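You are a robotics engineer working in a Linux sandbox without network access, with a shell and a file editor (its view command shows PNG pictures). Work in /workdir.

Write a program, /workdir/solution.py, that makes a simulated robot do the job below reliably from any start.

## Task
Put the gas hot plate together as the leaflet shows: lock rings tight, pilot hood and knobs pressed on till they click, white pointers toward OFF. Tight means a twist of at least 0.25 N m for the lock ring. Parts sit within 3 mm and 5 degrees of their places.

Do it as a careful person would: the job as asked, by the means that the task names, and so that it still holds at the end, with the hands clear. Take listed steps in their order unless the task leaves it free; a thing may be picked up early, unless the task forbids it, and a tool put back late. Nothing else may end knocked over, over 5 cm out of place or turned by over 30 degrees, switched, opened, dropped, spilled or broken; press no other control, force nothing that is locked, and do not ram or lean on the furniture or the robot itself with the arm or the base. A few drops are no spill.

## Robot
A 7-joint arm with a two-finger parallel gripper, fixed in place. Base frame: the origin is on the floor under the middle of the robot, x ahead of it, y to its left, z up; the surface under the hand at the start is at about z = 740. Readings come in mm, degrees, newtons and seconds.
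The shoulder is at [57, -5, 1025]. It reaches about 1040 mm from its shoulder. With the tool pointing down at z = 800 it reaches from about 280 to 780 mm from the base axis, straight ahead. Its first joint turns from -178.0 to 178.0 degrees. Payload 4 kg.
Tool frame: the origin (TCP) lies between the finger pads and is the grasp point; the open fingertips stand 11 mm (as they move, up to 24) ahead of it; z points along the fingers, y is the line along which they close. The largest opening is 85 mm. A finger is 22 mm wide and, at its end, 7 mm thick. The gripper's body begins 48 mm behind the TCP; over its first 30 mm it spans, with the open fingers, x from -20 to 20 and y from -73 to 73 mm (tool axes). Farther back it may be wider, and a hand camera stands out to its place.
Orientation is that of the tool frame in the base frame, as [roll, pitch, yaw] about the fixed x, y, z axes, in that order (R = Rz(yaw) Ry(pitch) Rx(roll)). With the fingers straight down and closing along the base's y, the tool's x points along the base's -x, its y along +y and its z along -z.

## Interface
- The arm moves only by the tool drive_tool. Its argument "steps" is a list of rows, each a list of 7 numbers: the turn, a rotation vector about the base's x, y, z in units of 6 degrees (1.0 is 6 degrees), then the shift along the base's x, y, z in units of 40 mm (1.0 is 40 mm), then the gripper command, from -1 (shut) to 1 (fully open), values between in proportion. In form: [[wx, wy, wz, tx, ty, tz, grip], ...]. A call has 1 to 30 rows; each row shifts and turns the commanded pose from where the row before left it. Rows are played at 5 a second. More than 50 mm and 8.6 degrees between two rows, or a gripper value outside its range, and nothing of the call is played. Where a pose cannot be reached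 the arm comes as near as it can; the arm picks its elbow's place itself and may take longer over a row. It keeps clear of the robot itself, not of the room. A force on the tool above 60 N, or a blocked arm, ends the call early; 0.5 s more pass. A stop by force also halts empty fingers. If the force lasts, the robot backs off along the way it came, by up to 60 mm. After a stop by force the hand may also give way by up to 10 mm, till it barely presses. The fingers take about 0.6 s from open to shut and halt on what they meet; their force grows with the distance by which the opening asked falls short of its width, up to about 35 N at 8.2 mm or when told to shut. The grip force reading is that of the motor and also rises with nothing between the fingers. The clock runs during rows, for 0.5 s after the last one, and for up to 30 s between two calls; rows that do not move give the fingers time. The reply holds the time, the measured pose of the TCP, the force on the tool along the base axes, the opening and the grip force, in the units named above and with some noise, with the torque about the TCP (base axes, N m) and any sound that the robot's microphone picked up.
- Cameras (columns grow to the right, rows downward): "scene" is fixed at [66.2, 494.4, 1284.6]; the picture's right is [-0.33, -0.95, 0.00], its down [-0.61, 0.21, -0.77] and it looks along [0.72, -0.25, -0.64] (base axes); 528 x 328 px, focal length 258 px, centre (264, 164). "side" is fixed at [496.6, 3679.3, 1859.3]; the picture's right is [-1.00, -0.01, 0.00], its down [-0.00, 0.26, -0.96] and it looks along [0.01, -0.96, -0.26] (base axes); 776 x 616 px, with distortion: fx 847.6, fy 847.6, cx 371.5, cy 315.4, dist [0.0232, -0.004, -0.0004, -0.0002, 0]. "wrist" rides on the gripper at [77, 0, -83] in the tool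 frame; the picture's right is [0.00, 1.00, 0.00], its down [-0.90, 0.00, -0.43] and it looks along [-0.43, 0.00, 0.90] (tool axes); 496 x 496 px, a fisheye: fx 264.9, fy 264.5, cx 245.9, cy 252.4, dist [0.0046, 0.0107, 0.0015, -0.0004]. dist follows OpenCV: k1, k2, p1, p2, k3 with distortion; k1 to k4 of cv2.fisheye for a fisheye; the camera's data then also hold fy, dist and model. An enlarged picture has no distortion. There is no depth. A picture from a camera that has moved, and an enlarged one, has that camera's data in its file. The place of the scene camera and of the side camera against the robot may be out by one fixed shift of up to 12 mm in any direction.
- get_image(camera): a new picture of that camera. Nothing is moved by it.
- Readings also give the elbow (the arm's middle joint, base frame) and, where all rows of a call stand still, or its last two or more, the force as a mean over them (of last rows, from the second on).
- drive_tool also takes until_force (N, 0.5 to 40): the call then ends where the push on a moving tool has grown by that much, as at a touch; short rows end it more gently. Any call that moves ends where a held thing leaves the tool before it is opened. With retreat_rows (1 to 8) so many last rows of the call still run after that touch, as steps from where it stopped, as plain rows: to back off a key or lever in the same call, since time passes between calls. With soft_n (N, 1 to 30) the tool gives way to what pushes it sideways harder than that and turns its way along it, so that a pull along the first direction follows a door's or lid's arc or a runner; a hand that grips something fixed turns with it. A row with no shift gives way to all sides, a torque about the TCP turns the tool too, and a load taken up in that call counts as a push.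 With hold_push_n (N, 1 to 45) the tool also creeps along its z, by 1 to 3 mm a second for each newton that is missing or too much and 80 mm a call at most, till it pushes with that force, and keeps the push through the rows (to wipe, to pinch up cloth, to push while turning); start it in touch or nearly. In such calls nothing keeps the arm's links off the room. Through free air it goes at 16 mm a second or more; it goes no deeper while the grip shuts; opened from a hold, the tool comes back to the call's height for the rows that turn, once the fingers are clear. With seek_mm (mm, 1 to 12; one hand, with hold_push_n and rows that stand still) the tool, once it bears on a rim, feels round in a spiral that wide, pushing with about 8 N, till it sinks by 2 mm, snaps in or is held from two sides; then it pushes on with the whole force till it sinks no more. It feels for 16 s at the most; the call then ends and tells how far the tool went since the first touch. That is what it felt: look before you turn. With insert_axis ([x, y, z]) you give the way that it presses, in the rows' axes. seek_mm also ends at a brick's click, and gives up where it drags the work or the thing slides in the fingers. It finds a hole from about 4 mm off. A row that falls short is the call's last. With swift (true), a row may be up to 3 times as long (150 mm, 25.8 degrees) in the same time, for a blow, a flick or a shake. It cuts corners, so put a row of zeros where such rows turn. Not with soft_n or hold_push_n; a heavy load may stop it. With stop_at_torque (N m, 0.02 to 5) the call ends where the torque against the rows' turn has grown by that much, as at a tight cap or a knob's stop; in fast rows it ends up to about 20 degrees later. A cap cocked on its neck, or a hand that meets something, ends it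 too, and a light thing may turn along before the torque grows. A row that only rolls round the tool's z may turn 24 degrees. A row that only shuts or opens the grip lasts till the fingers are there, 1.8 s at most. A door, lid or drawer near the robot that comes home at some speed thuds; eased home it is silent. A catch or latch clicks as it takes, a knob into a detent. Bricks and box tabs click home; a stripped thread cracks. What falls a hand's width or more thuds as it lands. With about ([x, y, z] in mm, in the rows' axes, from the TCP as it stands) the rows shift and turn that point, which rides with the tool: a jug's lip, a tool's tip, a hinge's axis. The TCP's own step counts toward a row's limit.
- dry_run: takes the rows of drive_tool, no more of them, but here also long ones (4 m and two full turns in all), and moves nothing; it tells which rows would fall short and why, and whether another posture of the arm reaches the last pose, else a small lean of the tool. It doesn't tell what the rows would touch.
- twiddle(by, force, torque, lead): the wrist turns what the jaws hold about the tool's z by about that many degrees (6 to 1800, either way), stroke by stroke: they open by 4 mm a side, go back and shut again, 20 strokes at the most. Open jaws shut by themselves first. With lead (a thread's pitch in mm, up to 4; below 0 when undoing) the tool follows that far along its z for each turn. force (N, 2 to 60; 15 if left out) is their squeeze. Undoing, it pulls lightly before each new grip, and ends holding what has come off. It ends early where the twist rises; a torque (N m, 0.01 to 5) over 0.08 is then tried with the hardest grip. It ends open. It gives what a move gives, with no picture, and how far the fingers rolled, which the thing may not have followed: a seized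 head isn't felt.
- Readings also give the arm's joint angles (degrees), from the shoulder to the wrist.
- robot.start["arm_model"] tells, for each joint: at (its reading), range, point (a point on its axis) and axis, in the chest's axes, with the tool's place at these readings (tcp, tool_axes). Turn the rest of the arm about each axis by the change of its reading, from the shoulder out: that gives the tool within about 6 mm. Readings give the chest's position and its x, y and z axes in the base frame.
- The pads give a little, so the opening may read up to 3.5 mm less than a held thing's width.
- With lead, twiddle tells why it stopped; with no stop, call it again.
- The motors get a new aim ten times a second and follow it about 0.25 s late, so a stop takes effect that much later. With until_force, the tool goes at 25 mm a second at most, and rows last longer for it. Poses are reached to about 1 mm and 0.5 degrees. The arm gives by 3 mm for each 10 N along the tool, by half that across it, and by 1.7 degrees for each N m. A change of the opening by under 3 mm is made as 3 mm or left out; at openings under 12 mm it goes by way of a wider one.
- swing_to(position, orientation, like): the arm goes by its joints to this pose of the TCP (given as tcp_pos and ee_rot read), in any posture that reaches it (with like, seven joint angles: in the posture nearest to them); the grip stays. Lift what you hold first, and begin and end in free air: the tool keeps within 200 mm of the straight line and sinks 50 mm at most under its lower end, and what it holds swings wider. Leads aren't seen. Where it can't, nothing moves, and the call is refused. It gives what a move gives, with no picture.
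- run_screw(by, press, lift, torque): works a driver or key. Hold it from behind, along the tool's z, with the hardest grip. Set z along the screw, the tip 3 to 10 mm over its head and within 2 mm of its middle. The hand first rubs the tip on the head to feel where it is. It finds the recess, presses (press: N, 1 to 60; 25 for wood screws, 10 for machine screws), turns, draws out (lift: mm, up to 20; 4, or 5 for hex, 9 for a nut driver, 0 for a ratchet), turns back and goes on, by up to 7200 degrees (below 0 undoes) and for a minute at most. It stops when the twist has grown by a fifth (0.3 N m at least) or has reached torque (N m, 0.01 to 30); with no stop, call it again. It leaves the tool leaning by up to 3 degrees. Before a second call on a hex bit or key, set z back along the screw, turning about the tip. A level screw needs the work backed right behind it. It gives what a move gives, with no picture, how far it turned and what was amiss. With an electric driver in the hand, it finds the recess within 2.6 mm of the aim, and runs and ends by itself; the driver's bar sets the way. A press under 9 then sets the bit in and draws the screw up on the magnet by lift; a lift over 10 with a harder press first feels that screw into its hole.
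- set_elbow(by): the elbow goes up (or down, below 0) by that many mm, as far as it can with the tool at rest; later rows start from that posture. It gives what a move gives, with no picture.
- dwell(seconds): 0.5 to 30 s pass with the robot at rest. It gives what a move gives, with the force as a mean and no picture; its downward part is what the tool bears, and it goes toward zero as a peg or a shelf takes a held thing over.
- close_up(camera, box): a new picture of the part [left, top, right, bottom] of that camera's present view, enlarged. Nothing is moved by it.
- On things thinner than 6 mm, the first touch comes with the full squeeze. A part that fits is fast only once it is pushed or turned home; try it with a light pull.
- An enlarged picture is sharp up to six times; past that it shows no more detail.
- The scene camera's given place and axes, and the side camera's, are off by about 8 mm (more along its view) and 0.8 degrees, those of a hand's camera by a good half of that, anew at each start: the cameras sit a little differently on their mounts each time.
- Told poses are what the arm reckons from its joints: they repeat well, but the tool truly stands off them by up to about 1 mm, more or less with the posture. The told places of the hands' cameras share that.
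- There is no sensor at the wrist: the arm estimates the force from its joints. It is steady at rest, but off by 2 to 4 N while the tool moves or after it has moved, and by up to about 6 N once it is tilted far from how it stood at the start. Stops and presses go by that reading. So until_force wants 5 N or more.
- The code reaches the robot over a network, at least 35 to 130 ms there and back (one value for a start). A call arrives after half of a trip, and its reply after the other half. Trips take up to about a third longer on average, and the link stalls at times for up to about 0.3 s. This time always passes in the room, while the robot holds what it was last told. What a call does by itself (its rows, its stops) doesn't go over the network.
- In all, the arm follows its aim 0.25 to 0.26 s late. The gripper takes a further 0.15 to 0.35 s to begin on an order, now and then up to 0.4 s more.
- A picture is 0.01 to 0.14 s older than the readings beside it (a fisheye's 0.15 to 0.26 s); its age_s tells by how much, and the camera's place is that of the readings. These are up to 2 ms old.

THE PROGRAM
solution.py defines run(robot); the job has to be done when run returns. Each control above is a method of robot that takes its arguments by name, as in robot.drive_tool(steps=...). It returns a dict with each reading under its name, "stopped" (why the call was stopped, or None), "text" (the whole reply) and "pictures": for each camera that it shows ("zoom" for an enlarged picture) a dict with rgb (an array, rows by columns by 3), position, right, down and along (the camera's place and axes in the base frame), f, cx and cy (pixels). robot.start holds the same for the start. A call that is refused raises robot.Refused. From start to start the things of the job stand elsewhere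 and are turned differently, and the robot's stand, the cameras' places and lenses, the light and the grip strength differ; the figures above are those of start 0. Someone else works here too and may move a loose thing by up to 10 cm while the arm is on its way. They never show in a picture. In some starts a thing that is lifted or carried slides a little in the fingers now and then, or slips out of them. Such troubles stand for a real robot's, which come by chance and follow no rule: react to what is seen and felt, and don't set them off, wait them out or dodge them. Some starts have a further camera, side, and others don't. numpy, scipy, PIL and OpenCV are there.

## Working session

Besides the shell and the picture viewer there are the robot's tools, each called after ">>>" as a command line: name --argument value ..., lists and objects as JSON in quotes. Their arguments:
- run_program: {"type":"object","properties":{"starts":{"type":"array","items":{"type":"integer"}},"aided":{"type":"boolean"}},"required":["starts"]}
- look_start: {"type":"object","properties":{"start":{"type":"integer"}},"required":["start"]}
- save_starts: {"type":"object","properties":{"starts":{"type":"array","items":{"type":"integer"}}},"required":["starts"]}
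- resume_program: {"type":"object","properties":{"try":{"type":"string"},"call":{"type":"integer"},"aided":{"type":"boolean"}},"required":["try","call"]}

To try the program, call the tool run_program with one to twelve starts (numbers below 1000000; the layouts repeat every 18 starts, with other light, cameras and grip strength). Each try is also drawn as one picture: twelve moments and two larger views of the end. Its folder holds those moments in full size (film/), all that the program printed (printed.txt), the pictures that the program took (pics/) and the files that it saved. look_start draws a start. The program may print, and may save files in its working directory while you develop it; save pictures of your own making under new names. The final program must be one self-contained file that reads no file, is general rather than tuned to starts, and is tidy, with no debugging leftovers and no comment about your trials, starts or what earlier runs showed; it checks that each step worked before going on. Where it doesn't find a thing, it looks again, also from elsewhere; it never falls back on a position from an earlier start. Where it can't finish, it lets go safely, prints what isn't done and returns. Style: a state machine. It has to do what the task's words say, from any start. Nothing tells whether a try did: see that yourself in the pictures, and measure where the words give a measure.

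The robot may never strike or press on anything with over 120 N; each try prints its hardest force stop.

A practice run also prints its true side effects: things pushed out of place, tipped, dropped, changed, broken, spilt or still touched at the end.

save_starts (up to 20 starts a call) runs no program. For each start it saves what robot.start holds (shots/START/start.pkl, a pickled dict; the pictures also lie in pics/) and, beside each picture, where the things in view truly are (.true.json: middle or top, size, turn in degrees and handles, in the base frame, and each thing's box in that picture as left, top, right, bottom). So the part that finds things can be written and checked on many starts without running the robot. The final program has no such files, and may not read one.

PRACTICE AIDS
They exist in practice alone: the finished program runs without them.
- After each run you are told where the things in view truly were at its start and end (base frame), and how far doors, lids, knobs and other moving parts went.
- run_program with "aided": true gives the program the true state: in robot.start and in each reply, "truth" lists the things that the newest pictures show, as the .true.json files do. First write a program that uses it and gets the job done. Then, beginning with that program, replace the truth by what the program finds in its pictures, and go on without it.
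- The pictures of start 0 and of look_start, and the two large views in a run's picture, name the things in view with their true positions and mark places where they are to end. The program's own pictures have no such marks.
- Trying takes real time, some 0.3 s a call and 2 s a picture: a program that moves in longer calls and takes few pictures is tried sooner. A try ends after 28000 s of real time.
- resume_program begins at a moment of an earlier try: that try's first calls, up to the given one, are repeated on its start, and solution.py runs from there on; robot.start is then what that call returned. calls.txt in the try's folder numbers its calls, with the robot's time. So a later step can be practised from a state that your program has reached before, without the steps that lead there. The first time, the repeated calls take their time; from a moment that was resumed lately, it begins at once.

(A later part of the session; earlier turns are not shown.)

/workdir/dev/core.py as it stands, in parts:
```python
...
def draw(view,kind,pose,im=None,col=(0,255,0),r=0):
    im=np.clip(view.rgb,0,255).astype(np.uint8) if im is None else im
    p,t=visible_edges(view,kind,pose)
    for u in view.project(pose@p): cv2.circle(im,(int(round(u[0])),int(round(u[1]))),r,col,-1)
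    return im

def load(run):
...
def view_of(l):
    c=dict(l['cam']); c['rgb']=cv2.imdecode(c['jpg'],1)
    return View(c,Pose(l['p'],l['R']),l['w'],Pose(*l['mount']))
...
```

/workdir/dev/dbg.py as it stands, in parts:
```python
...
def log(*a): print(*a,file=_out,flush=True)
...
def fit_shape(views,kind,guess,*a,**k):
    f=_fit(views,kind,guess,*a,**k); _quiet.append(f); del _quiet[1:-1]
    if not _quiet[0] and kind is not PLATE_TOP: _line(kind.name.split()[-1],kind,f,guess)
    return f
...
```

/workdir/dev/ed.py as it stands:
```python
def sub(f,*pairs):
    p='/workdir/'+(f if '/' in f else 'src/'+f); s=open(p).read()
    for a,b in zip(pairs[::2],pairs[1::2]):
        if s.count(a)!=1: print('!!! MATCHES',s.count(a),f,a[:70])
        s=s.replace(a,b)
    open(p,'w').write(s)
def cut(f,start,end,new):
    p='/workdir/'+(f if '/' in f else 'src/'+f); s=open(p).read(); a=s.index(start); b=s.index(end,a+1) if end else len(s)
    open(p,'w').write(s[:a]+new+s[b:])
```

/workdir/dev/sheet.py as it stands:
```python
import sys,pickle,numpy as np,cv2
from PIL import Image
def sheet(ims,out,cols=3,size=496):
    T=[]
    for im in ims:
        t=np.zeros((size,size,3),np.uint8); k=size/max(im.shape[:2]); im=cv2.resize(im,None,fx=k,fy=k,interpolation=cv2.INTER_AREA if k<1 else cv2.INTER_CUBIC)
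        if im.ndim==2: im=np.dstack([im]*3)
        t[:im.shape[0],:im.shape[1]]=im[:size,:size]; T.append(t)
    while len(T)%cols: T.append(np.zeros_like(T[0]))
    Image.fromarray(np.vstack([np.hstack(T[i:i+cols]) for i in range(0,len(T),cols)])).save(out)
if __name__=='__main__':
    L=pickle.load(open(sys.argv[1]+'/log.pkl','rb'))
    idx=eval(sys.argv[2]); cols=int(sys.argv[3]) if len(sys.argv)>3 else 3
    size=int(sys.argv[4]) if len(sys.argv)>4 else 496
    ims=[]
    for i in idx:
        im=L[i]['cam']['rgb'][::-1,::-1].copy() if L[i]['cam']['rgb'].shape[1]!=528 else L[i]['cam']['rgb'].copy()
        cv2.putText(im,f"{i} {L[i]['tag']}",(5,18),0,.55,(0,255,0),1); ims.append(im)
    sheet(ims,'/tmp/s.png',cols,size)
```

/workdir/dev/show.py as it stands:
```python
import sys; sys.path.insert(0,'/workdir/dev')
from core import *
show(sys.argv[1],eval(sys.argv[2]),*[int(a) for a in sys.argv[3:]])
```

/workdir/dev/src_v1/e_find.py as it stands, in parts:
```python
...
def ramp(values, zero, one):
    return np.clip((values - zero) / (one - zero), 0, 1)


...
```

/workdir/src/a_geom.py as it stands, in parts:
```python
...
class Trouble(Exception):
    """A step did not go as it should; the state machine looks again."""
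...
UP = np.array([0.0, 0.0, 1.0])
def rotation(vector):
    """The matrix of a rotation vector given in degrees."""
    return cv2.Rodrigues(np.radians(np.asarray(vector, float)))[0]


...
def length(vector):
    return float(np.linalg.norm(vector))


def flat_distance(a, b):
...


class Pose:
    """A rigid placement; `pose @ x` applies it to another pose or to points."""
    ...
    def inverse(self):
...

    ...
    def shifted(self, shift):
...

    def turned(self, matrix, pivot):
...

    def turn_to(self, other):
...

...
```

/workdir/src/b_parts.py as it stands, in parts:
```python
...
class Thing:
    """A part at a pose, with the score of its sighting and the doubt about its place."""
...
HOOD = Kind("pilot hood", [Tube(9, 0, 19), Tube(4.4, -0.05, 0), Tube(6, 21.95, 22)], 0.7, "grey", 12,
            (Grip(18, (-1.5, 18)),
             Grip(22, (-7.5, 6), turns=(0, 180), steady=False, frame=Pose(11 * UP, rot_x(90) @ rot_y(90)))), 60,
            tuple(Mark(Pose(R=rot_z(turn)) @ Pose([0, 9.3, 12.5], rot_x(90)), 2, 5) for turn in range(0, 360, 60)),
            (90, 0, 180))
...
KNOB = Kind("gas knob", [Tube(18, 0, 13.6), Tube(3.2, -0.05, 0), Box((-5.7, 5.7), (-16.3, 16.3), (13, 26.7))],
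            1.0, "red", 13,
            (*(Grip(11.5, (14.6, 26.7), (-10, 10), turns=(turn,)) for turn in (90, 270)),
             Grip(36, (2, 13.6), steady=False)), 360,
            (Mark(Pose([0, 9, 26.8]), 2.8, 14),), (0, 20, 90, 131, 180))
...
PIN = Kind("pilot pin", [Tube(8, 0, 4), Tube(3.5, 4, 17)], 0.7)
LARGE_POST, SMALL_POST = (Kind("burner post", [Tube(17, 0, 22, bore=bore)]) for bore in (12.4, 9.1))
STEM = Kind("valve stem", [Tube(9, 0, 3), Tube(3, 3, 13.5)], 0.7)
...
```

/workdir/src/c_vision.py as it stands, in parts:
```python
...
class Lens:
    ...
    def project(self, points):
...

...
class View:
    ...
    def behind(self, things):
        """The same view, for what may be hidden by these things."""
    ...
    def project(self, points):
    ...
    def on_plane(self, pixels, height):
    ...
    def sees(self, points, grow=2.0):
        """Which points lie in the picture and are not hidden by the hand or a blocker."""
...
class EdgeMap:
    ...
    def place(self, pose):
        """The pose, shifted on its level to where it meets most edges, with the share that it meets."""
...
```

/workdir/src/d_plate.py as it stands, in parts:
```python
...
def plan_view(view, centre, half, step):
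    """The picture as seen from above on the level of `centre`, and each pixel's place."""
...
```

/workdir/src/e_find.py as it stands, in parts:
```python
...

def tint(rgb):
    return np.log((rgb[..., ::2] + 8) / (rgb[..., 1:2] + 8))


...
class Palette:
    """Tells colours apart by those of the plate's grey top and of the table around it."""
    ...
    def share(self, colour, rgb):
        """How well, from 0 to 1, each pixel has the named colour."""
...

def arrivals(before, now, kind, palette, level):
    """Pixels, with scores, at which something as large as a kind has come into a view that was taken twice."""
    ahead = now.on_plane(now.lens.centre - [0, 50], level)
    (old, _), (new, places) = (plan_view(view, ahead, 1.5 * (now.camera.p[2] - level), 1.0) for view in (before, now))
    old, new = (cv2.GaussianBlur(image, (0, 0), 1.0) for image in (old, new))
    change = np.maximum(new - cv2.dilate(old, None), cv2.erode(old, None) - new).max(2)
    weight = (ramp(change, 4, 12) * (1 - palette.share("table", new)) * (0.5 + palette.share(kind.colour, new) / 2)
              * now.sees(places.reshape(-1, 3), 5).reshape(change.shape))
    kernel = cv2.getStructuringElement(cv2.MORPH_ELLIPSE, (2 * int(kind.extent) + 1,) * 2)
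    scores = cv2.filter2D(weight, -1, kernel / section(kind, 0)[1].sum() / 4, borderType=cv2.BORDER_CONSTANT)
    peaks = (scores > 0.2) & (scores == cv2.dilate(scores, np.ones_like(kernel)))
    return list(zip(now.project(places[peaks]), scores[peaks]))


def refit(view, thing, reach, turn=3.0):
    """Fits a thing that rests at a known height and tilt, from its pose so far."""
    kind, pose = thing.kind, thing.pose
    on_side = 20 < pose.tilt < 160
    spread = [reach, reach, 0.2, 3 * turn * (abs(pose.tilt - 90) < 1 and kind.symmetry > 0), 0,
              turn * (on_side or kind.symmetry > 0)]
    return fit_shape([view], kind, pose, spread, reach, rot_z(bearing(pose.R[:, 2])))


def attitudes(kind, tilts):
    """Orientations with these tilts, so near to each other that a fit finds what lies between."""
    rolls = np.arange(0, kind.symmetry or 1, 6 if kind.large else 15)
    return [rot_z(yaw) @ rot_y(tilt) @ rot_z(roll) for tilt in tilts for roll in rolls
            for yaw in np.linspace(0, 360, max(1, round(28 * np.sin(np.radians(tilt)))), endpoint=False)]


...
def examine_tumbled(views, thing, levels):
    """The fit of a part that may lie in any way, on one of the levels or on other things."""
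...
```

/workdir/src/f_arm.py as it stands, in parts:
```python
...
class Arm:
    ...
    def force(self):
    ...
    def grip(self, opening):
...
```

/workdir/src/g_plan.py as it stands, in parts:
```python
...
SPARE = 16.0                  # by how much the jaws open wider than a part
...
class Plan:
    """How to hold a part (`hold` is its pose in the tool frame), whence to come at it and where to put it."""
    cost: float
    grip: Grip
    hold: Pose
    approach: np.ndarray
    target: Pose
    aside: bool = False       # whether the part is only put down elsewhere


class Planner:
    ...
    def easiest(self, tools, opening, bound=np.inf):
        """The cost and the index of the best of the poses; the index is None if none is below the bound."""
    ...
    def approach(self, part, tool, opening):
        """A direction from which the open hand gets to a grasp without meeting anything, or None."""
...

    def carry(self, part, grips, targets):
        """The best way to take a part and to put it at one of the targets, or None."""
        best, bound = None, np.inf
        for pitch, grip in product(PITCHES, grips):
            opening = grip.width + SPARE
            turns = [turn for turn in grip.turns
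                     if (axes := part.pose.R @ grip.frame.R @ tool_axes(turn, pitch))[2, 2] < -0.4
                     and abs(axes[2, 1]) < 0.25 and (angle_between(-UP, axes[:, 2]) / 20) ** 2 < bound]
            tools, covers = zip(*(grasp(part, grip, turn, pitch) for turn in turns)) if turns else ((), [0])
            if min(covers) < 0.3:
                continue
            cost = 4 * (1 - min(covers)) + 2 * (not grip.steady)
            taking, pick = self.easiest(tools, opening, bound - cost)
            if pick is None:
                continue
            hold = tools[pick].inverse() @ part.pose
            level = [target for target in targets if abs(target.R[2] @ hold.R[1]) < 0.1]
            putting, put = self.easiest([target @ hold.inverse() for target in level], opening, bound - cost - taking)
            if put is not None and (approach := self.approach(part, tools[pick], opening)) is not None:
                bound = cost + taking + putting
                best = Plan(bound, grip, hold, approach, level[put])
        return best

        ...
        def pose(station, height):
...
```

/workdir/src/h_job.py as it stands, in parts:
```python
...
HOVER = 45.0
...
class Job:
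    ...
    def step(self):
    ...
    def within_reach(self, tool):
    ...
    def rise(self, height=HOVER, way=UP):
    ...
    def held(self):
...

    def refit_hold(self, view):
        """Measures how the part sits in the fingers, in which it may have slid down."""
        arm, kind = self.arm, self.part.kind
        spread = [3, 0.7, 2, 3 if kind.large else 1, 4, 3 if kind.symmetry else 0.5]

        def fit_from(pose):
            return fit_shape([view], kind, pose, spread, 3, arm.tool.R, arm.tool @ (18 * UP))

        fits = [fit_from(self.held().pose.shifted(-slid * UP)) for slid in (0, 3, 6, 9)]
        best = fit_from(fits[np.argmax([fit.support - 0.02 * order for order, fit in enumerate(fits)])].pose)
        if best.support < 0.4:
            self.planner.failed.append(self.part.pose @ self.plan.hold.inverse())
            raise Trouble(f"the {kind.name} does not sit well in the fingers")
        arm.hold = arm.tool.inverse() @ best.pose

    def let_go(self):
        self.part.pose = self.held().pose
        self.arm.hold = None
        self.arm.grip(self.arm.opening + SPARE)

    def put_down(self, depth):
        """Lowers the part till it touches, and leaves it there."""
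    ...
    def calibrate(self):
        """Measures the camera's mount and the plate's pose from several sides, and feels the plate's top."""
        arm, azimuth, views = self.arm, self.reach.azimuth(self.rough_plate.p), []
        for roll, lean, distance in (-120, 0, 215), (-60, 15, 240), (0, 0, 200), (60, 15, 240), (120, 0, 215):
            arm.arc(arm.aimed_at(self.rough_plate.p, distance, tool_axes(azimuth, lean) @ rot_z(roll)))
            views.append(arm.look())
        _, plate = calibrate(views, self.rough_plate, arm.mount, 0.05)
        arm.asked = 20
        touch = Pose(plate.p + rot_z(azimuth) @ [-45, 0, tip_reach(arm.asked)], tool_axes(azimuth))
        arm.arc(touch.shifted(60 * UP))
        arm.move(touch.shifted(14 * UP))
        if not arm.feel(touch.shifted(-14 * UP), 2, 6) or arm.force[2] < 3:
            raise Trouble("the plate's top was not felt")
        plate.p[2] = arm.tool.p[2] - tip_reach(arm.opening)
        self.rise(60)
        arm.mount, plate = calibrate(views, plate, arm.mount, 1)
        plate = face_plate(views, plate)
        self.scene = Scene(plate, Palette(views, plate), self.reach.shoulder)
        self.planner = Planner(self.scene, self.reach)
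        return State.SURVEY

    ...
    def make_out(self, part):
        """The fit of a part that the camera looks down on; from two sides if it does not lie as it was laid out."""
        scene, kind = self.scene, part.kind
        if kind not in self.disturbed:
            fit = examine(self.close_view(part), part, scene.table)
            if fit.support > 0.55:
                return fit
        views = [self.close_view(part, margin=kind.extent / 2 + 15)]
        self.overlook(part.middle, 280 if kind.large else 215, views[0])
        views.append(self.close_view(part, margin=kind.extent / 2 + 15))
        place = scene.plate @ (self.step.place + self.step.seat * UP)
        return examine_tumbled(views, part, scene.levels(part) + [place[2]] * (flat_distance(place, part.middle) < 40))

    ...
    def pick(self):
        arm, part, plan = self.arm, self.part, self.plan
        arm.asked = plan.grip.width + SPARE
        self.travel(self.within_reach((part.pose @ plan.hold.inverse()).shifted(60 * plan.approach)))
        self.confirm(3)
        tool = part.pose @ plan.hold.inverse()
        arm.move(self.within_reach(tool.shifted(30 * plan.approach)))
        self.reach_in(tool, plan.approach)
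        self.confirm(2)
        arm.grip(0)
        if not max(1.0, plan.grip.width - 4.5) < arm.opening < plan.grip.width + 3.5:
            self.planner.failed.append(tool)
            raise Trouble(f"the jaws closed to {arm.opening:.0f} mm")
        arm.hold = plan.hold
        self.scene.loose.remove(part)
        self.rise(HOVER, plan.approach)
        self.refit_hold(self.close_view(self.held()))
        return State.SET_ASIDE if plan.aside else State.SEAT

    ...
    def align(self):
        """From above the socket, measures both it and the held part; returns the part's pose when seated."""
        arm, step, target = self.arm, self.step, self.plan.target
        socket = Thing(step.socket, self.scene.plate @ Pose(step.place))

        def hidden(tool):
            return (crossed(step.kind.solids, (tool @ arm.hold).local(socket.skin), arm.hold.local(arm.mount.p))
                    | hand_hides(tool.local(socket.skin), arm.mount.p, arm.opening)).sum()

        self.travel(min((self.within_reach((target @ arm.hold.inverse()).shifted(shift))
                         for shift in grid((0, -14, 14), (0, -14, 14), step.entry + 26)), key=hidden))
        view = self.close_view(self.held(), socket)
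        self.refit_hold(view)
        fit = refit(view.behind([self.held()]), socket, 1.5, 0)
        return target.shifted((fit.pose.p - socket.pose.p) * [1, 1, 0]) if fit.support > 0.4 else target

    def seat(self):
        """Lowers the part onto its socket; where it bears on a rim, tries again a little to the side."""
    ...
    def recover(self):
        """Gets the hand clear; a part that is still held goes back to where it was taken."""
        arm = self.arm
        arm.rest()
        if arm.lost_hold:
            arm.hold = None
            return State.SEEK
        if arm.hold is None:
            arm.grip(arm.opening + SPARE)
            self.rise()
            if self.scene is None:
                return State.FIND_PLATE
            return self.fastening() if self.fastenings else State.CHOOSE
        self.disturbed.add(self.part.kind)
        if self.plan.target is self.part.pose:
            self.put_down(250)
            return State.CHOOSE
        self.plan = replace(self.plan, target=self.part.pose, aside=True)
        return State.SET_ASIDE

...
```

>>> run_program --starts '[18,22,27]' --aided true

```text
start 18: the program crashed; ended at 238 s after 159 calls; force stops 0; side effects: none; picture: runs/016_start18/film.png
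truly, at the start (base frame, mm): gas hot plate middle [691.0, 48.0, 786.0], turned -86.0 degrees; drip bowl middle [535.0, 330.0, 748.0], turned -87.0 degrees; large burner head middle [498.0, -112.0, 752.0], turned -151.0 degrees; large burner cap middle [502.0, 144.0, 747.0], turned -104.0 degrees; pan grate middle [756.0, 435.0, 771.0], turned -18.0 degrees; drip bowl middle [565.0, -240.0, 748.0], turned -174.0 degrees; small burner head middle [480.0, 223.0, 752.0], turned -89.0 degrees; small burner cap middle [508.0, -10.0, 747.0], turned -126.0 degrees; pan grate middle [733.0, -246.0, 771.0], turned -89.0 degrees; lock ring middle [535.0, 476.0, 746.0], turned 120.0 degrees; gas knob middle [605.0, 462.0, 753.0], turned -2.0 degrees; lock ring middle [515.0, -486.0, 746.0], turned -108.0 degrees; gas knob middle [781.0, -392.0, 753.0], turned 37.0 degrees; pilot hood middle [745.0, 307.0, 749.0], turned 167.0 degrees
truly, at the end (base frame, mm): gas hot plate middle [691.0, 48.0, 786.0], turned -86.0 degrees; drip bowl middle [535.0, 330.0, 748.0], turned -87.0 degrees; large burner head middle [498.0, -112.0, 752.0], turned -151.0 degrees; large burner cap middle [502.0, 144.0, 747.0], turned -104.0 degrees; pan grate middle [756.0, 435.0, 771.0], turned -18.0 degrees; drip bowl middle [565.0, -240.0, 748.0], turned -174.0 degrees; small burner head middle [480.0, 223.0, 752.0], turned -89.0 degrees; small burner cap middle [508.0, -10.0, 747.0], turned -126.0 degrees; pan grate middle [733.0, -246.0, 771.0], turned -89.0 degrees; lock ring middle [535.0, 476.0, 746.0], turned 120.0 degrees; lock ring middle [515.0, -486.0, 746.0], turned -108.0 degrees; gas knob middle [781.0, -392.0, 753.0], turned 37.0 degrees; pilot hood middle [729.0, 52.0, 821.0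], turned 170.0 degrees; leaflet middle [968.0, 66.0, 873.0], turned -84.0 degrees
The pilot hood does not show on its place.
Traceback (most recent call last):
  File "solution.py", line 1823, in run
    Job(robot).run()
    ~~~~~~~~~~~~~~^^
  File "solution.py", line 1405, in run
    state = getattr(self, state.name.lower())()
  File "solution.py", line 1863, in g
    try: r=f(self)
           ~^^^^^^
  File "solution.py", line 1603, in locate
    fit = self.make_out(sighting or self.part)
  File "solution.py", line 1592, in make_out
    return examine_tumbled(views, part, scene.levels(part) + [place[2]] * (flat_distance(place, part.middle) < 40))
                                        ~~~~~~~~~~~~^^^^^^
  File "solution.py", line 1132, in levels
    return ([self.table] * (distance > -thing.kind.extent - 20)
            ~~~~~~~~~~~~~^~~~~~~~~~~~~~~~~~~~~~~~~~~~~~~~~~~~~~
TypeError: can't multiply sequence by non-int of type 'numpy.bool'

start 22: the program crashed; ended at 608 s after 334 calls; force stops 0; side effects: none; picture: runs/016_start22/film.png
truly, at the start (base frame, mm): gas hot plate middle [741.0, -15.0, 786.0], turned 86.0 degrees; drip bowl middle [519.0, 281.0, 748.0], turned -85.0 degrees; large burner head middle [538.0, -116.0, 752.0], turned -64.0 degrees; large burner cap middle [497.0, 91.0, 747.0], turned -8.0 degrees; pan grate middle [766.0, 365.0, 771.0], turned -53.0 degrees; drip bowl middle [541.0, -286.0, 748.0], turned -89.0 degrees; small burner head middle [482.0, 163.0, 752.0], turned -83.0 degrees; small burner cap middle [514.0, -30.0, 747.0], turned -22.0 degrees; pan grate middle [755.0, -394.0, 771.0], turned 56.0 degrees; lock ring middle [614.0, 399.0, 746.0], turned -162.0 degrees; gas knob middle [495.0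, 433.0, 753.0], turned 87.0 degrees; lock ring middle [546.0, -483.0, 746.0], turned 19.0 degrees; gas knob middle [536.0, -411.0, 753.0], turned 166.0 degrees; pilot hood middle [474.0, -193.0, 749.0], turned 52.0 degrees
truly, at the end (base frame, mm): gas hot plate middle [741.0, -15.0, 786.0], turned 86.0 degrees; drip bowl middle [730.0, 78.0, 818.0], turned -119.0 degrees; large burner head middle [538.0, -116.0, 752.0], turned -64.0 degrees; large burner cap middle [497.0, 91.0, 747.0], turned -8.0 degrees; pan grate middle [766.0, 365.0, 771.0], turned -53.0 degrees; drip bowl middle [715.0, -106.0, 818.0], turned -76.0 degrees; small burner head middle [482.0, 163.0, 752.0], turned -83.0 degrees; small burner cap middle [514.0, -30.0, 747.0], turned -22.0 degrees; pan grate middle [755.0, -394.0, 771.0], turned 56.0 degrees; lock ring middle [613.0, 398.0, 746.0], turned -161.0 degrees; gas knob middle [495.0, 433.0, 753.0], turned 87.0 degrees; lock ring middle [716.0, -106.0, 819.0], turned 44.0 degrees; gas knob middle [536.0, -411.0, 753.0], turned 166.0 degrees; pilot hood middle [723.0, -14.0, 825.0], turned 174.0 degrees; leaflet middle [1009.0, 30.0, 873.0], turned -89.0 degrees
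CALIBRATE: the plate's top was not felt
CALIBRATE: the plate's top was not felt
CALIBRATE: the plate's top was not felt
CALIBRATE: the plate's top was not felt
CALIBRATE: the plate's top was not felt
PICK: stopped in row 6: the held thing left the tool; the commanded pose is now the measured one
Traceback (most recent call last):
  File "solution.py", line 1823, in run
    Job(robot).run()
    ~~~~~~~~~~~~~~^^
  File "solution.py", line 1405, in run
    state = getattr(self, state.name.lower())()
  File "solution.py", line 1863, in g
    try: r=f(self)
           ~^^^^^^
  File "solution.py", line 1603, in locate
    fit = self.make_out(sighting or self.part)
  File "solution.py", line 1592, in make_out
    return examine_tumbled(views, part, scene.levels(part) + [place[2]] * (flat_distance(place, part.middle) < 40))
                                        ~~~~~~~~~~~~^^^^^^
  File "solution.py", line 1132, in levels
    return ([self.table] * (distance > -thing.kind.extent - 20)
            ~~~~~~~~~~~~~^~~~~~~~~~~~~~~~~~~~~~~~~~~~~~~~~~~~~~
TypeError: can't multiply sequence by non-int of type 'numpy.bool'

start 27: the program ran to its end; ended at 952 s after 573 calls; force stops 0; side effects: hp body is still touched; picture: runs/016_start27/film.png
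truly, at the start (base frame, mm): gas hot plate middle [715.0, 115.0, 786.0], turned -96.0 degrees; drip bowl middle [652.0, 457.0, 748.0], turned -84.0 degrees; large burner head middle [490.0, -323.0, 752.0], turned 132.0 degrees; large burner cap middle [505.0, 158.0, 747.0], turned 41.0 degrees; pan grate middle [863.0, 490.0, 771.0], turned 82.0 degrees; drip bowl middle [539.0, -156.0, 748.0], turned -89.0 degrees; small burner head middle [500.0, 282.0, 752.0], turned -146.0 degrees; small burner cap middle [509.0, 28.0, 747.0], turned 95.0 degrees; pan grate middle [794.0, -265.0, 771.0], turned -176.0 degrees; lock ring middle [542.0, 510.0, 746.0], turned 81.0 degrees; gas knob middle [553.0, 609.0, 753.0], turned -5.0 degrees; lock ring middle [671.0, -397.0, 746.0], turned -170.0 degrees; gas knob middle [632.0, -311.0, 753.0], turned -104.0 degrees; pilot hood middle [713.0, -111.0, 749.0], turned -2.0 degrees
truly, at the end (base frame, mm): gas hot plate middle [715.0, 115.0, 786.0], turned -96.0 degrees; drip bowl middle [652.0, 457.0, 748.0], turned -84.0 degrees; large burner head middle [490.0, -323.0, 752.0], turned 132.0 degrees; large burner cap middle [505.0, 158.0, 747.0], turned 41.0 degrees; pan grate middle [863.0, 490.0, 771.0], turned 82.0 degrees; drip bowl middle [539.0, -156.0, 748.0], turned -89.0 degrees; small burner head middle [500.0, 282.0, 752.0], turned -146.0 degrees; small burner cap middle [509.0, 28.0, 747.0], turned 95.0 degrees; pan grate middle [794.0, -265.0, 771.0], turned -176.0 degrees; lock ring middle [542.0, 510.0, 746.0], turned 81.0 degrees; gas knob middle [553.0, 609.0, 753.0], turned -5.0 degrees; lock ring middle [671.0, -397.0, 746.0], turned -170.0 degrees; gas knob middle [632.0, -311.0, 753.0], turned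 -104.0 degrees; pilot hood middle [713.0, -111.0, 749.0], turned -2.0 degrees; leaflet middle [990.0, 62.0, 873.0], turned -91.0 degrees
CALIBRATE: the plate's top was not felt
CALIBRATE: the plate's top was not felt
CALIBRATE: the plate's top was not felt
CALIBRATE: the plate's top was not felt
CALIBRATE: the plate's top was not felt
CALIBRATE: the plate's top was not felt
CALIBRATE: the plate's top was not felt
CALIBRATE: the plate's top was not felt
CALIBRATE: the plate's top was not felt
CALIBRATE: the plate's top was not felt
CALIBRATE: the plate's top was not felt
CALIBRATE: the plate's top was not felt
CALIBRATE: the plate's top was not felt
CALIBRATE: the plate's top was not felt
CALIBRATE: the plate's top was not felt
CALIBRATE: the plate's top was not felt
CALIBRATE: the plate's top was not felt
CALIBRATE: the plate's top was not felt
CALIBRATE: the plate's top was not felt
CALIBRATE: the plate's top was not felt
CALIBRATE: the plate's top was not felt
CALIBRATE: the plate's top was not felt
CALIBRATE: the plate's top was not felt
CALIBRATE: the plate's top was not felt
Not done: pilot hood, drip bowl, drip bowl, lock ring, lock ring, large burner head, small burner head, large burner cap, small burner cap, pan grate, pan grate, gas knob, gas knob
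```

```bash
cd /workdir; grep -m3 -h "feel" runs/016_start27/out.txt runs/016_start22/out.txt runs/016_start18/out.txt | cut -c1-120; tail -n +8 runs/016_start18/out.txt | grep -v "^  File\|^    \{1,\}[a-z~^]" | cut -c1-190 | head -70
```

```text
   feel True left [-0.5  -0.52 14.42] F [0.6, 0.4, 1.7] 
   feel True left [-0.43 -0.42 14.45] F [0.4, 0.1, 2.0] 
   feel True left [-0.16 -0.16 13.8 ] F [-1.5, -1.0, 2.2] 
   feel True left [ 0.77 -0.08 13.52] F [0.8, 1.7, 0.6] 
   feel True left [-0.06  0.33 14.61] F [-0.7, 1.4, 1.0] 
   feel True left [-0.49  0.18 14.36] F [-0.2, 1.1, 1.3] 
   feel True left [-0.13 -0.3  13.57] F [-3.2, 1.5, 3.0] 
   feel True left [0.3  0.1  4.47] F [-1.1, -0.8, 1.3] above seat 0.5
   feel True left [ 0.45 -1.32 13.23] F [1.3, -0.6, 2.4] above seat 10.4
   pic 18 examine s0.66 d [ 0.3 -0.2 -1.9] turn [33.  84.  13.5] tilt 90.0 err [-0.2  0.7  0. ] true yaw 167.0 tilt 90 foot 740.0
   plan ASIDE90  3.7 w22 (17,-10,60) (1,-5,8)
PICK pilot hood #60 t=98.4
   pic 19 hood s0.73 d [ 0.6 -0.5  0. ] turn [-1.   0.2 -0.1] tilt 90.0 err [0.4 0.2 0. ] true yaw 167.0 tilt 90 foot 740.0
   pic 20 hood s0.81 d [-0.1  0.2  0. ] turn [ 1.1 -0.3  0.2] tilt 90.0 err [0.4 0.4 0.1] true yaw 167.0 tilt 90 foot 740.0
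   pic 21 hold s0.95 d [0.5 0.  0.9] turn [ 1.3 -0.4 -0.1] tilt 90.1 err [-0.1  0.1  0.3] true yaw 176.0 tilt 90 foot 785.0
SET_ASIDE pilot hood #72 t=116.2
   feel True left [0.3  0.1  4.47] F [-1.1, -0.8, 1.3] above seat 0.5
LOCATE pilot hood #78 t=132.3
   pic 23 examine s0.68 d [-0.3  0.4 -0.7] turn [-0.4 -0.6  0.2] tilt 90.0 err [ 0.5  0.2 -0.3] true yaw -29.0 tilt 90 foot 738.0
   plan   13.7 w18 (32,14,-65) (-0,-55,-0)
PICK pilot hood #83 t=136.2
   pic 24 hood s0.79 d [-0.   0.3  0. ] turn [-0.1 -0.2 -0.1] tilt 90.0 err [ 0.5  0.6 -0.3] true yaw -29.0 tilt 90 foot 738.0
   pic 25 hood s0.89 d [0.  0.1 0.1] turn [0.1 0.2 0. ] tilt 90.0 err [ 0.5  0.7 -0.2] true yaw -29.0 tilt 90 foot 738.0
   pic 26 hold s0.49 d [-0.4 -0.4 -1.5] turn [-1.   1.  -0.6] tilt 88.5 err [-0.2 -0.9  6.2] true yaw 33.0 tilt 62 foot 771.0
SEAT pilot hood #95 t=152.5
   pic 27 hold s0.47 d [ 0.9 -0.  -0.4] turn [ 0.2 -3.9  0.1] tilt 4.0 err [-4.6 -0.7  1.1] true yaw 169.0 tilt 27 foot 848.0
   pic 27 pin s0.32 d [-0.4 -0.3  0. ] turn [ 0.  0. -0.] tilt 0.0 
   feel True left [ 0.45 -1.32 13.23] F [1.3, -0.6, 2.4] above seat 10.4
   feel True left [ 2.56  0.11 10.83] F [2.0, 1.0, 4.4] above seat 8.0
   feel True left [ 2.68 -0.04 10.13] F [3.3, 0.5, 2.3] above seat 7.3
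   feel True left [ 2.37 -0.37  8.83] F [3.8, -0.2, 1.9] above seat 6.0
PRESS pilot hood #133 t=200.2
   feel False left [-0.46 -1.05  0.16] F [-1.1, -0.2, 0.5] 
CHECK pilot hood #139 t=209.8
   pic 29 hood s0.07 d [-0.2 -0.3 -0. ] turn [ 0.1 -0.2 -0.3] tilt 0.3 err [-19.9  -2.8   3.9] true yaw 170.0 tilt 0 foot 810.0
SEEK pilot hood #144 t=214.0
   suspects [(array([733.,  41., 821.]), 2.03), (array([647., 133., 821.]), 1.03), (array([670.,  76., 821.]), 1.02), (array([636.,  98., 821.]), 0.98)] [([729.0, 52.0, 821.0], 0)]
LOCATE pilot hood #151 t=228.0
Traceback (most recent call last):
TypeError: can't multiply sequence by non-int of type 'numpy.bool'
```

```bash
cd /workdir; python3 dev/show.py 016_start18 "[25,26,27,6,30,31]" 3 420; grep -E "^#(9[0-4]) " runs/016_start18/trace.txt | cut -c1-170
```

```text
#90 dwell   148.4 [535.9, -375.8, 766.9] [-179.0, 34.9, -118.8] F [-0.4, 0.0, 2.0] T [-0.05, -0.21, 0.12] w 33.5 0.1 q [-48.7, 67.4, 13.4, 55.3, -44.3, 80.0, -46.6]
#91 close_up pic 25 pick hood
#92 drive_tool 1  149.7 [535.9, -375.8, 766.9] [-179.0, 34.9, -118.8] F [-0.8, 0.5, 2.0] T [-0.1, -0.27, 0.09] w 17.3 38.6 q [-48.7, 67.4, 13.4, 55.3, -44.3, 80.0, -46.6]
#93 drive_tool 6  151.4 [535.8, -375.5, 811.9] [-179.0, 34.9, -118.8] F [-0.1, -1.6, 0.4] T [0.32, -0.24, -0.12] w 17.3 39.0 q [-48.6, 63.6, 13.6, 54.9, -43.5, 83.4, -49.
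#94 dwell   152.5 [535.8, -375.5, 811.6] [-179.0, 34.9, -118.8] F [0.0, -1.6, 0.4] T [0.31, -0.23, -0.12] w 17.3 38.4 q [-48.6, 63.6, 13.6, 54.9, -43.5, 83.4, -49.0]
```

View /tmp/s.png

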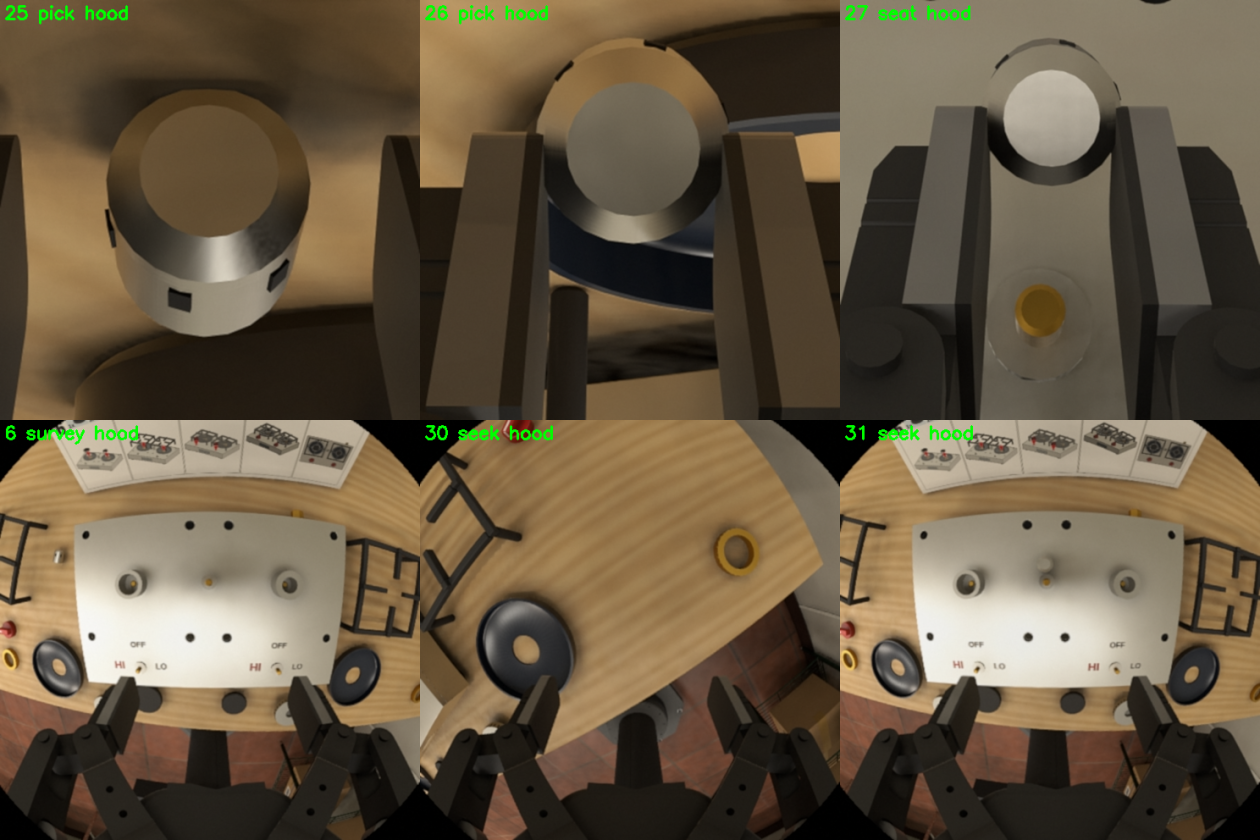

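```bash
cd /workdir; python3 - <<'E'
import sys; sys.path.insert(0,'dev')
from ed import *
cut('e_find.py','def arrivals(','def refit(','''def arrivals(before, now, kind, palette, level):
    """Pixels, with scores, around which a view that was taken twice shows new edges enough for a kind."""
    def steepness(image):
        slopes = [cv2.Sobel(cv2.GaussianBlur(image, (0, 0), 0.8), -1, *order) / 8 for order in ((1, 0), (0, 1))]
        return np.hypot(*slopes).max(2)

    ahead = now.on_plane(now.lens.centre - [0, 50], level)
    (old, _), (new, places) = (plan_view(view, ahead, 1.5 * (now.camera.p[2] - level), 1.0) for view in (before, now))
    fresh = ramp(steepness(new) - 1.3 * cv2.dilate(steepness(old), None), 0.8, 3)
    fresh *= now.sees(places.reshape(-1, 3), 5).reshape(fresh.shape)
    fresh *= 0.4 + 0.6 * cv2.dilate(palette.share(kind.colour, new), None, iterations=2)
    kernel = cv2.getStructuringElement(cv2.MORPH_ELLIPSE, (2 * int(1.1 * kind.extent) + 5,) * 2)
    scores = cv2.filter2D(fresh, -1, kernel / (20 * kind.radius), borderType=cv2.BORDER_CONSTANT)
    scores = cv2.GaussianBlur(scores, (0, 0), kind.radius / 5)
    peaks = (scores > 0.12) & (scores == cv2.dilate(scores, np.ones_like(kernel)))
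    return list(zip(now.project(places[peaks]), scores[peaks]))


''')
sub('e_find.py','def attitudes(','''def fit_held(view, kind, hold):
    """The fit of a part in the fingers, in which it may have slid down or turned."""
    tool = view.tool
    pads, spread = tool @ (18 * UP), [3, 0.7, 2, 3 if kind.large else 1, 4, 3 if kind.symmetry else 0.5]

    def fit_from(pose):
        return fit_shape([view], kind, pose, spread, 3, tool.R, pads)

    best = fit_from(tool @ hold)
    for turns in [0], range(-40, 41, 10):
        if best.support < SURE_HOLD:
            fits = [fit_from((tool @ hold).turned(rotation(turn * tool.R[:, 1]), pads).shifted(-slid * UP))
                    for turn, slid in product(turns, (0, 3, 6, 9))]
            other = max(fits, key=lambda fit: fit.support)
            best = other if other.support > best.support + 0.04 else best
    return fit_from(best.pose)


def attitudes(''','def tint(','SURE_HOLD = 0.85              # the support beyond which no better fit of a held part is sought\n\n\ndef tint(')
sub('g_plan.py','''        return ([self.table] * (distance > -thing.kind.extent - 20)
                + [self.plate.p[2]] * (distance < thing.kind.extent / 2))''','''        if distance > thing.kind.extent / 2:
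            return [self.table]
        return [self.plate.p[2], self.table] if distance > -thing.kind.extent - 20 else [self.plate.p[2]]''',
'''            level = [target for target in targets if abs(target.R[2] @ hold.R[1]) < 0.1]
            putting, put = self.easiest([target @ hold.inverse() for target in level], opening, bound - cost - taking)
            if put is not None and (approach := self.approach(part, tools[pick], opening)) is not None:
                bound = cost + taking + putting
                best = Plan(bound, grip, hold, approach, level[put])
''','''            putting, target = self.putting(hold, opening, targets, bound - cost - taking)
            if target and (approach := self.approach(part, tools[pick], opening)) is not None:
                bound = cost + taking + putting
                best = Plan(bound, grip, hold, approach, targets, target)
''','''    def carry(self, part''','''    def putting(self, hold, opening, targets, bound=np.inf):
        """The cost of the easiest of the targets for a part that is held so, and that target or None."""
        targets = [target for target in targets if abs(target.R[2] @ hold.R[1]) < 0.3]
        cost, best = self.easiest([target @ hold.inverse() for target in targets], opening, bound)
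        return cost, None if best is None else targets[best]

    def carry(self, part''','''    target: Pose
    aside''','''    targets: list
    target: Pose              # the easiest of the targets
    aside''')
cut('h_job.py','    def refit_hold(','    def let_go','''    def refit_hold(self, view):
        """Measures how the part sits in the fingers; where that has changed much, chooses its target anew."""
        arm, plan, expected = self.arm, self.plan, self.held().pose
        fit = fit_held(view, self.part.kind, arm.hold)
        hold, target = arm.tool.inverse() @ fit.pose, plan.target
        if length(fit.pose.turn_to(expected)) > 6 or length(fit.pose.p - expected.p) > 4:
            _, target = self.planner.putting(hold, plan.grip.width + SPARE, plan.targets)
        if fit.support > 0.5:
            arm.hold = hold
        if fit.support <= 0.5 or target is None:
            self.planner.failed.append(self.part.pose @ plan.hold.inverse())
            raise Trouble(f"the {self.part.kind.name} does not sit well in the fingers")
        plan.target = target

''')
sub('h_job.py',''' or arm.force[2] < 3:''',':','''        place = scene.plate @ (self.step.place + self.step.seat * UP)
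        return examine_tumbled(views, part, scene.levels(part) + [place[2]] * (flat_distance(place, part.middle) < 40))''','''        seat = scene.plate @ (self.step.place + self.step.seat * UP)
        levels = scene.levels(part) + ([seat[2]] if flat_distance(seat, part.middle) < 40 else [])
        return examine_tumbled(views, part, levels)''',
'''        arm, step, target = self.arm, self.step, self.plan.target
        socket''','''        arm, step, plan = self.arm, self.step, self.plan
        socket''','self.within_reach((target @ arm.hold.inverse()).shifted(shift))','self.within_reach((plan.target @ arm.hold.inverse()).shifted(shift))',
'''        return target.shifted((fit.pose.p - socket.pose.p) * [1, 1, 0]) if fit.support > 0.4 else target''','''        return plan.target.shifted((fit.pose.p - socket.pose.p) * [1, 1, 0]) if fit.support > 0.4 else plan.target''',
'''                self.put_down(250)
            if self.scene:''','''                self.put_down(250)
            self.rise(20)
            if self.scene:''',
'''        self.rise(HOVER, plan.approach)
''','''        self.rise(HOVER, plan.approach)
''')
E
cat > dev/thold.py <<'E'
import sys,time; sys.path.insert(0,'/workdir/dev')
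from core import *
res={}
for d in sorted(glob.glob('/workdir/runs/'+sys.argv[1]+'/log.pkl')):
    d=d[:-8]
    for l in load(d):
        st=l['st']
        if st and st['hold'] is not None and l['cam'].get('model')!='fisheye' and l['truth'] and l['w']>1:
            n=st['part'][0]; k=KN[n]
            if len(sys.argv)>2 and sys.argv[2] not in n: continue
            KA={**KN,**{x.name:x for x in(PIN,STEM,LARGE_POST)}}
            v=view_of(l).behind([Thing(KA[a],Pose(p,R)) for a,p,R,_ in st['fitted']]); h=Pose(*st['hold'])
            t0=time.time(); f=fit_held(v,k,h); dt=time.time()-t0; m=f.pose@k.middle
            t=min([t for t in l['truth'] if t['name']==n],key=lambda t:length(m-t['centre']),default=None)
            if t is None: continue
            e=m-t['centre']
            if length(e)>2.2 or abs(f.pose.tilt-t['tilt'])>3 or f.support<.6: print(d[-11:],l['i'],l['tag'],f's{f.support:.2f}',np.round(e,1),round(f.pose.tilt),t['tilt'])
            res.setdefault(n,[]).append((f.support,dt))
for n,r in res.items(): r=np.array(r); print(n,len(r),'support',np.percentile(r[:,0],[0,10,50]),'t',r[:,1].mean().round(2))
E
timeout 550 python3 dev/thold.py '01[236]*' &
python3 - <<'E'
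import sys; sys.path.insert(0,'dev')
from core import *
L=load('016_start18'); pal=Palette.__new__(Palette); pal.__dict__=L[31]['st']['pal']
for a,b in (6,31),(22,30):
    now=view_of(L[b]); print([(np.round(now.on_plane(p,821)),round(float(s),2)) for p,s in arrivals(view_of(L[a]),now,HOOD,pal,775)])
E
wait
```

```text
[(array([732.,  49., 821.]), 1.63), (array([838.,  65., 821.]), 0.17)]
[]
/012_start1 121 pick knob s0.79 [-4.2 -1.7 -1.3] 31 0
013_start20 107 pick knob s0.79 [-1.5 -0.8 -2.7] 6 0
013_start20 114 pick knob s0.77 [-1.8 -1.5 -1.3] 8 0
013_start20 120 seat knob s0.81 [-1.9  0.5 -2.6] 4 2
013_start22 82 seat cap s0.90 [-0.1 -0.1 -2.6] 1 1
013_start24 36 pick bowl s0.71 [-1.1 -1.8  0.6] 2 1
013_start24 78 pick cap s0.95 [-0.8 -1.1 -1.8] 1 1
013_start24 79 seat cap s0.87 [-1.7 -0.4 -2.4] 1 1
013_start24 85 pick cap s0.70 [-1.4 -0.4 -2. ] 0 1
013_start24 86 seat cap s0.91 [-1.3 -0.5 -2.4] 0 1
013_start24 128 seat grate s0.54 [ 0.2 -0.8 -1. ] 0 0
013_start24 139 pick knob s0.76 [ 3.8  1.2 -1. ] 32 0
013_start24 140 seat knob s0.77 [-2.  -0.6 -2.1] 4 1
013_start24 146 pick knob s0.74 [-5.1  1.2 -0.9] 32 0
013_start24 147 seat knob s0.84 [-2.6 -0.4 -2.3] 4 1
013_start31 102 seat knob s0.85 [-1.9 -2.1 -3.1] 5 1
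013_start31 108 pick knob s0.75 [-0.4 -0.5 -1. ] 5 0
013_start31 109 seat knob s0.81 [-1.2 -1.7 -2.6] 5 0
016_start18 27 seat hood s0.47 [-4.6 -0.7  1.1] 4 27
pilot hood 23 support [0.47 0.69 0.78] t 1.82
drip bowl 28 support [0.66 0.7  0.78] t 1.45
lock ring 27 support [0.92 0.94 0.98] t 0.08
large burner head 12 support [0.78 0.83 0.93] t 0.28
small burner head 12 support [0.8  0.85 0.88] t 0.29
large burner cap 12 support [0.72 0.73 0.82] t 0.78
small burner cap 12 support [0.7  0.73 0.88] t 0.45
pan grate 25 support [0.54 0.68 0.79] t 4.86
gas knob 29 support [0.74 0.76 0.81] t 2.11
```

```bash
cd /workdir; python3 - <<'E'
import sys; sys.path.insert(0,'dev')
from core import *
ims=[]
for run,i in ('012_start1',121),('013_start24',146),('013_start31',102):
    l=load(run)[i]; v=view_of(l); h=Pose(*l['st']['hold']); p=v.tool@h
    f=fit_shape([v],KNOB,p,[3,.7,2,1,4,3],3,v.tool.R,v.tool@(18*UP)); print(f.support,f.pose.p-p.p,p.turn_to(f.pose))
    ims.append(draw(v,KNOB,p,r=1))
sheet(ims,'/tmp/s.png',3,520)
E
```

```text
0.7275436818936185 [-0.83 -0.83  0.78] [-0.74  1.41  0.61]
0.70573960557821 [-0.71  0.07  0.16] [0.09 0.28 0.05]
0.7346630611156579 [-0.03 -0.07  0.19] [-0.52  0.67 -0.86]
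```

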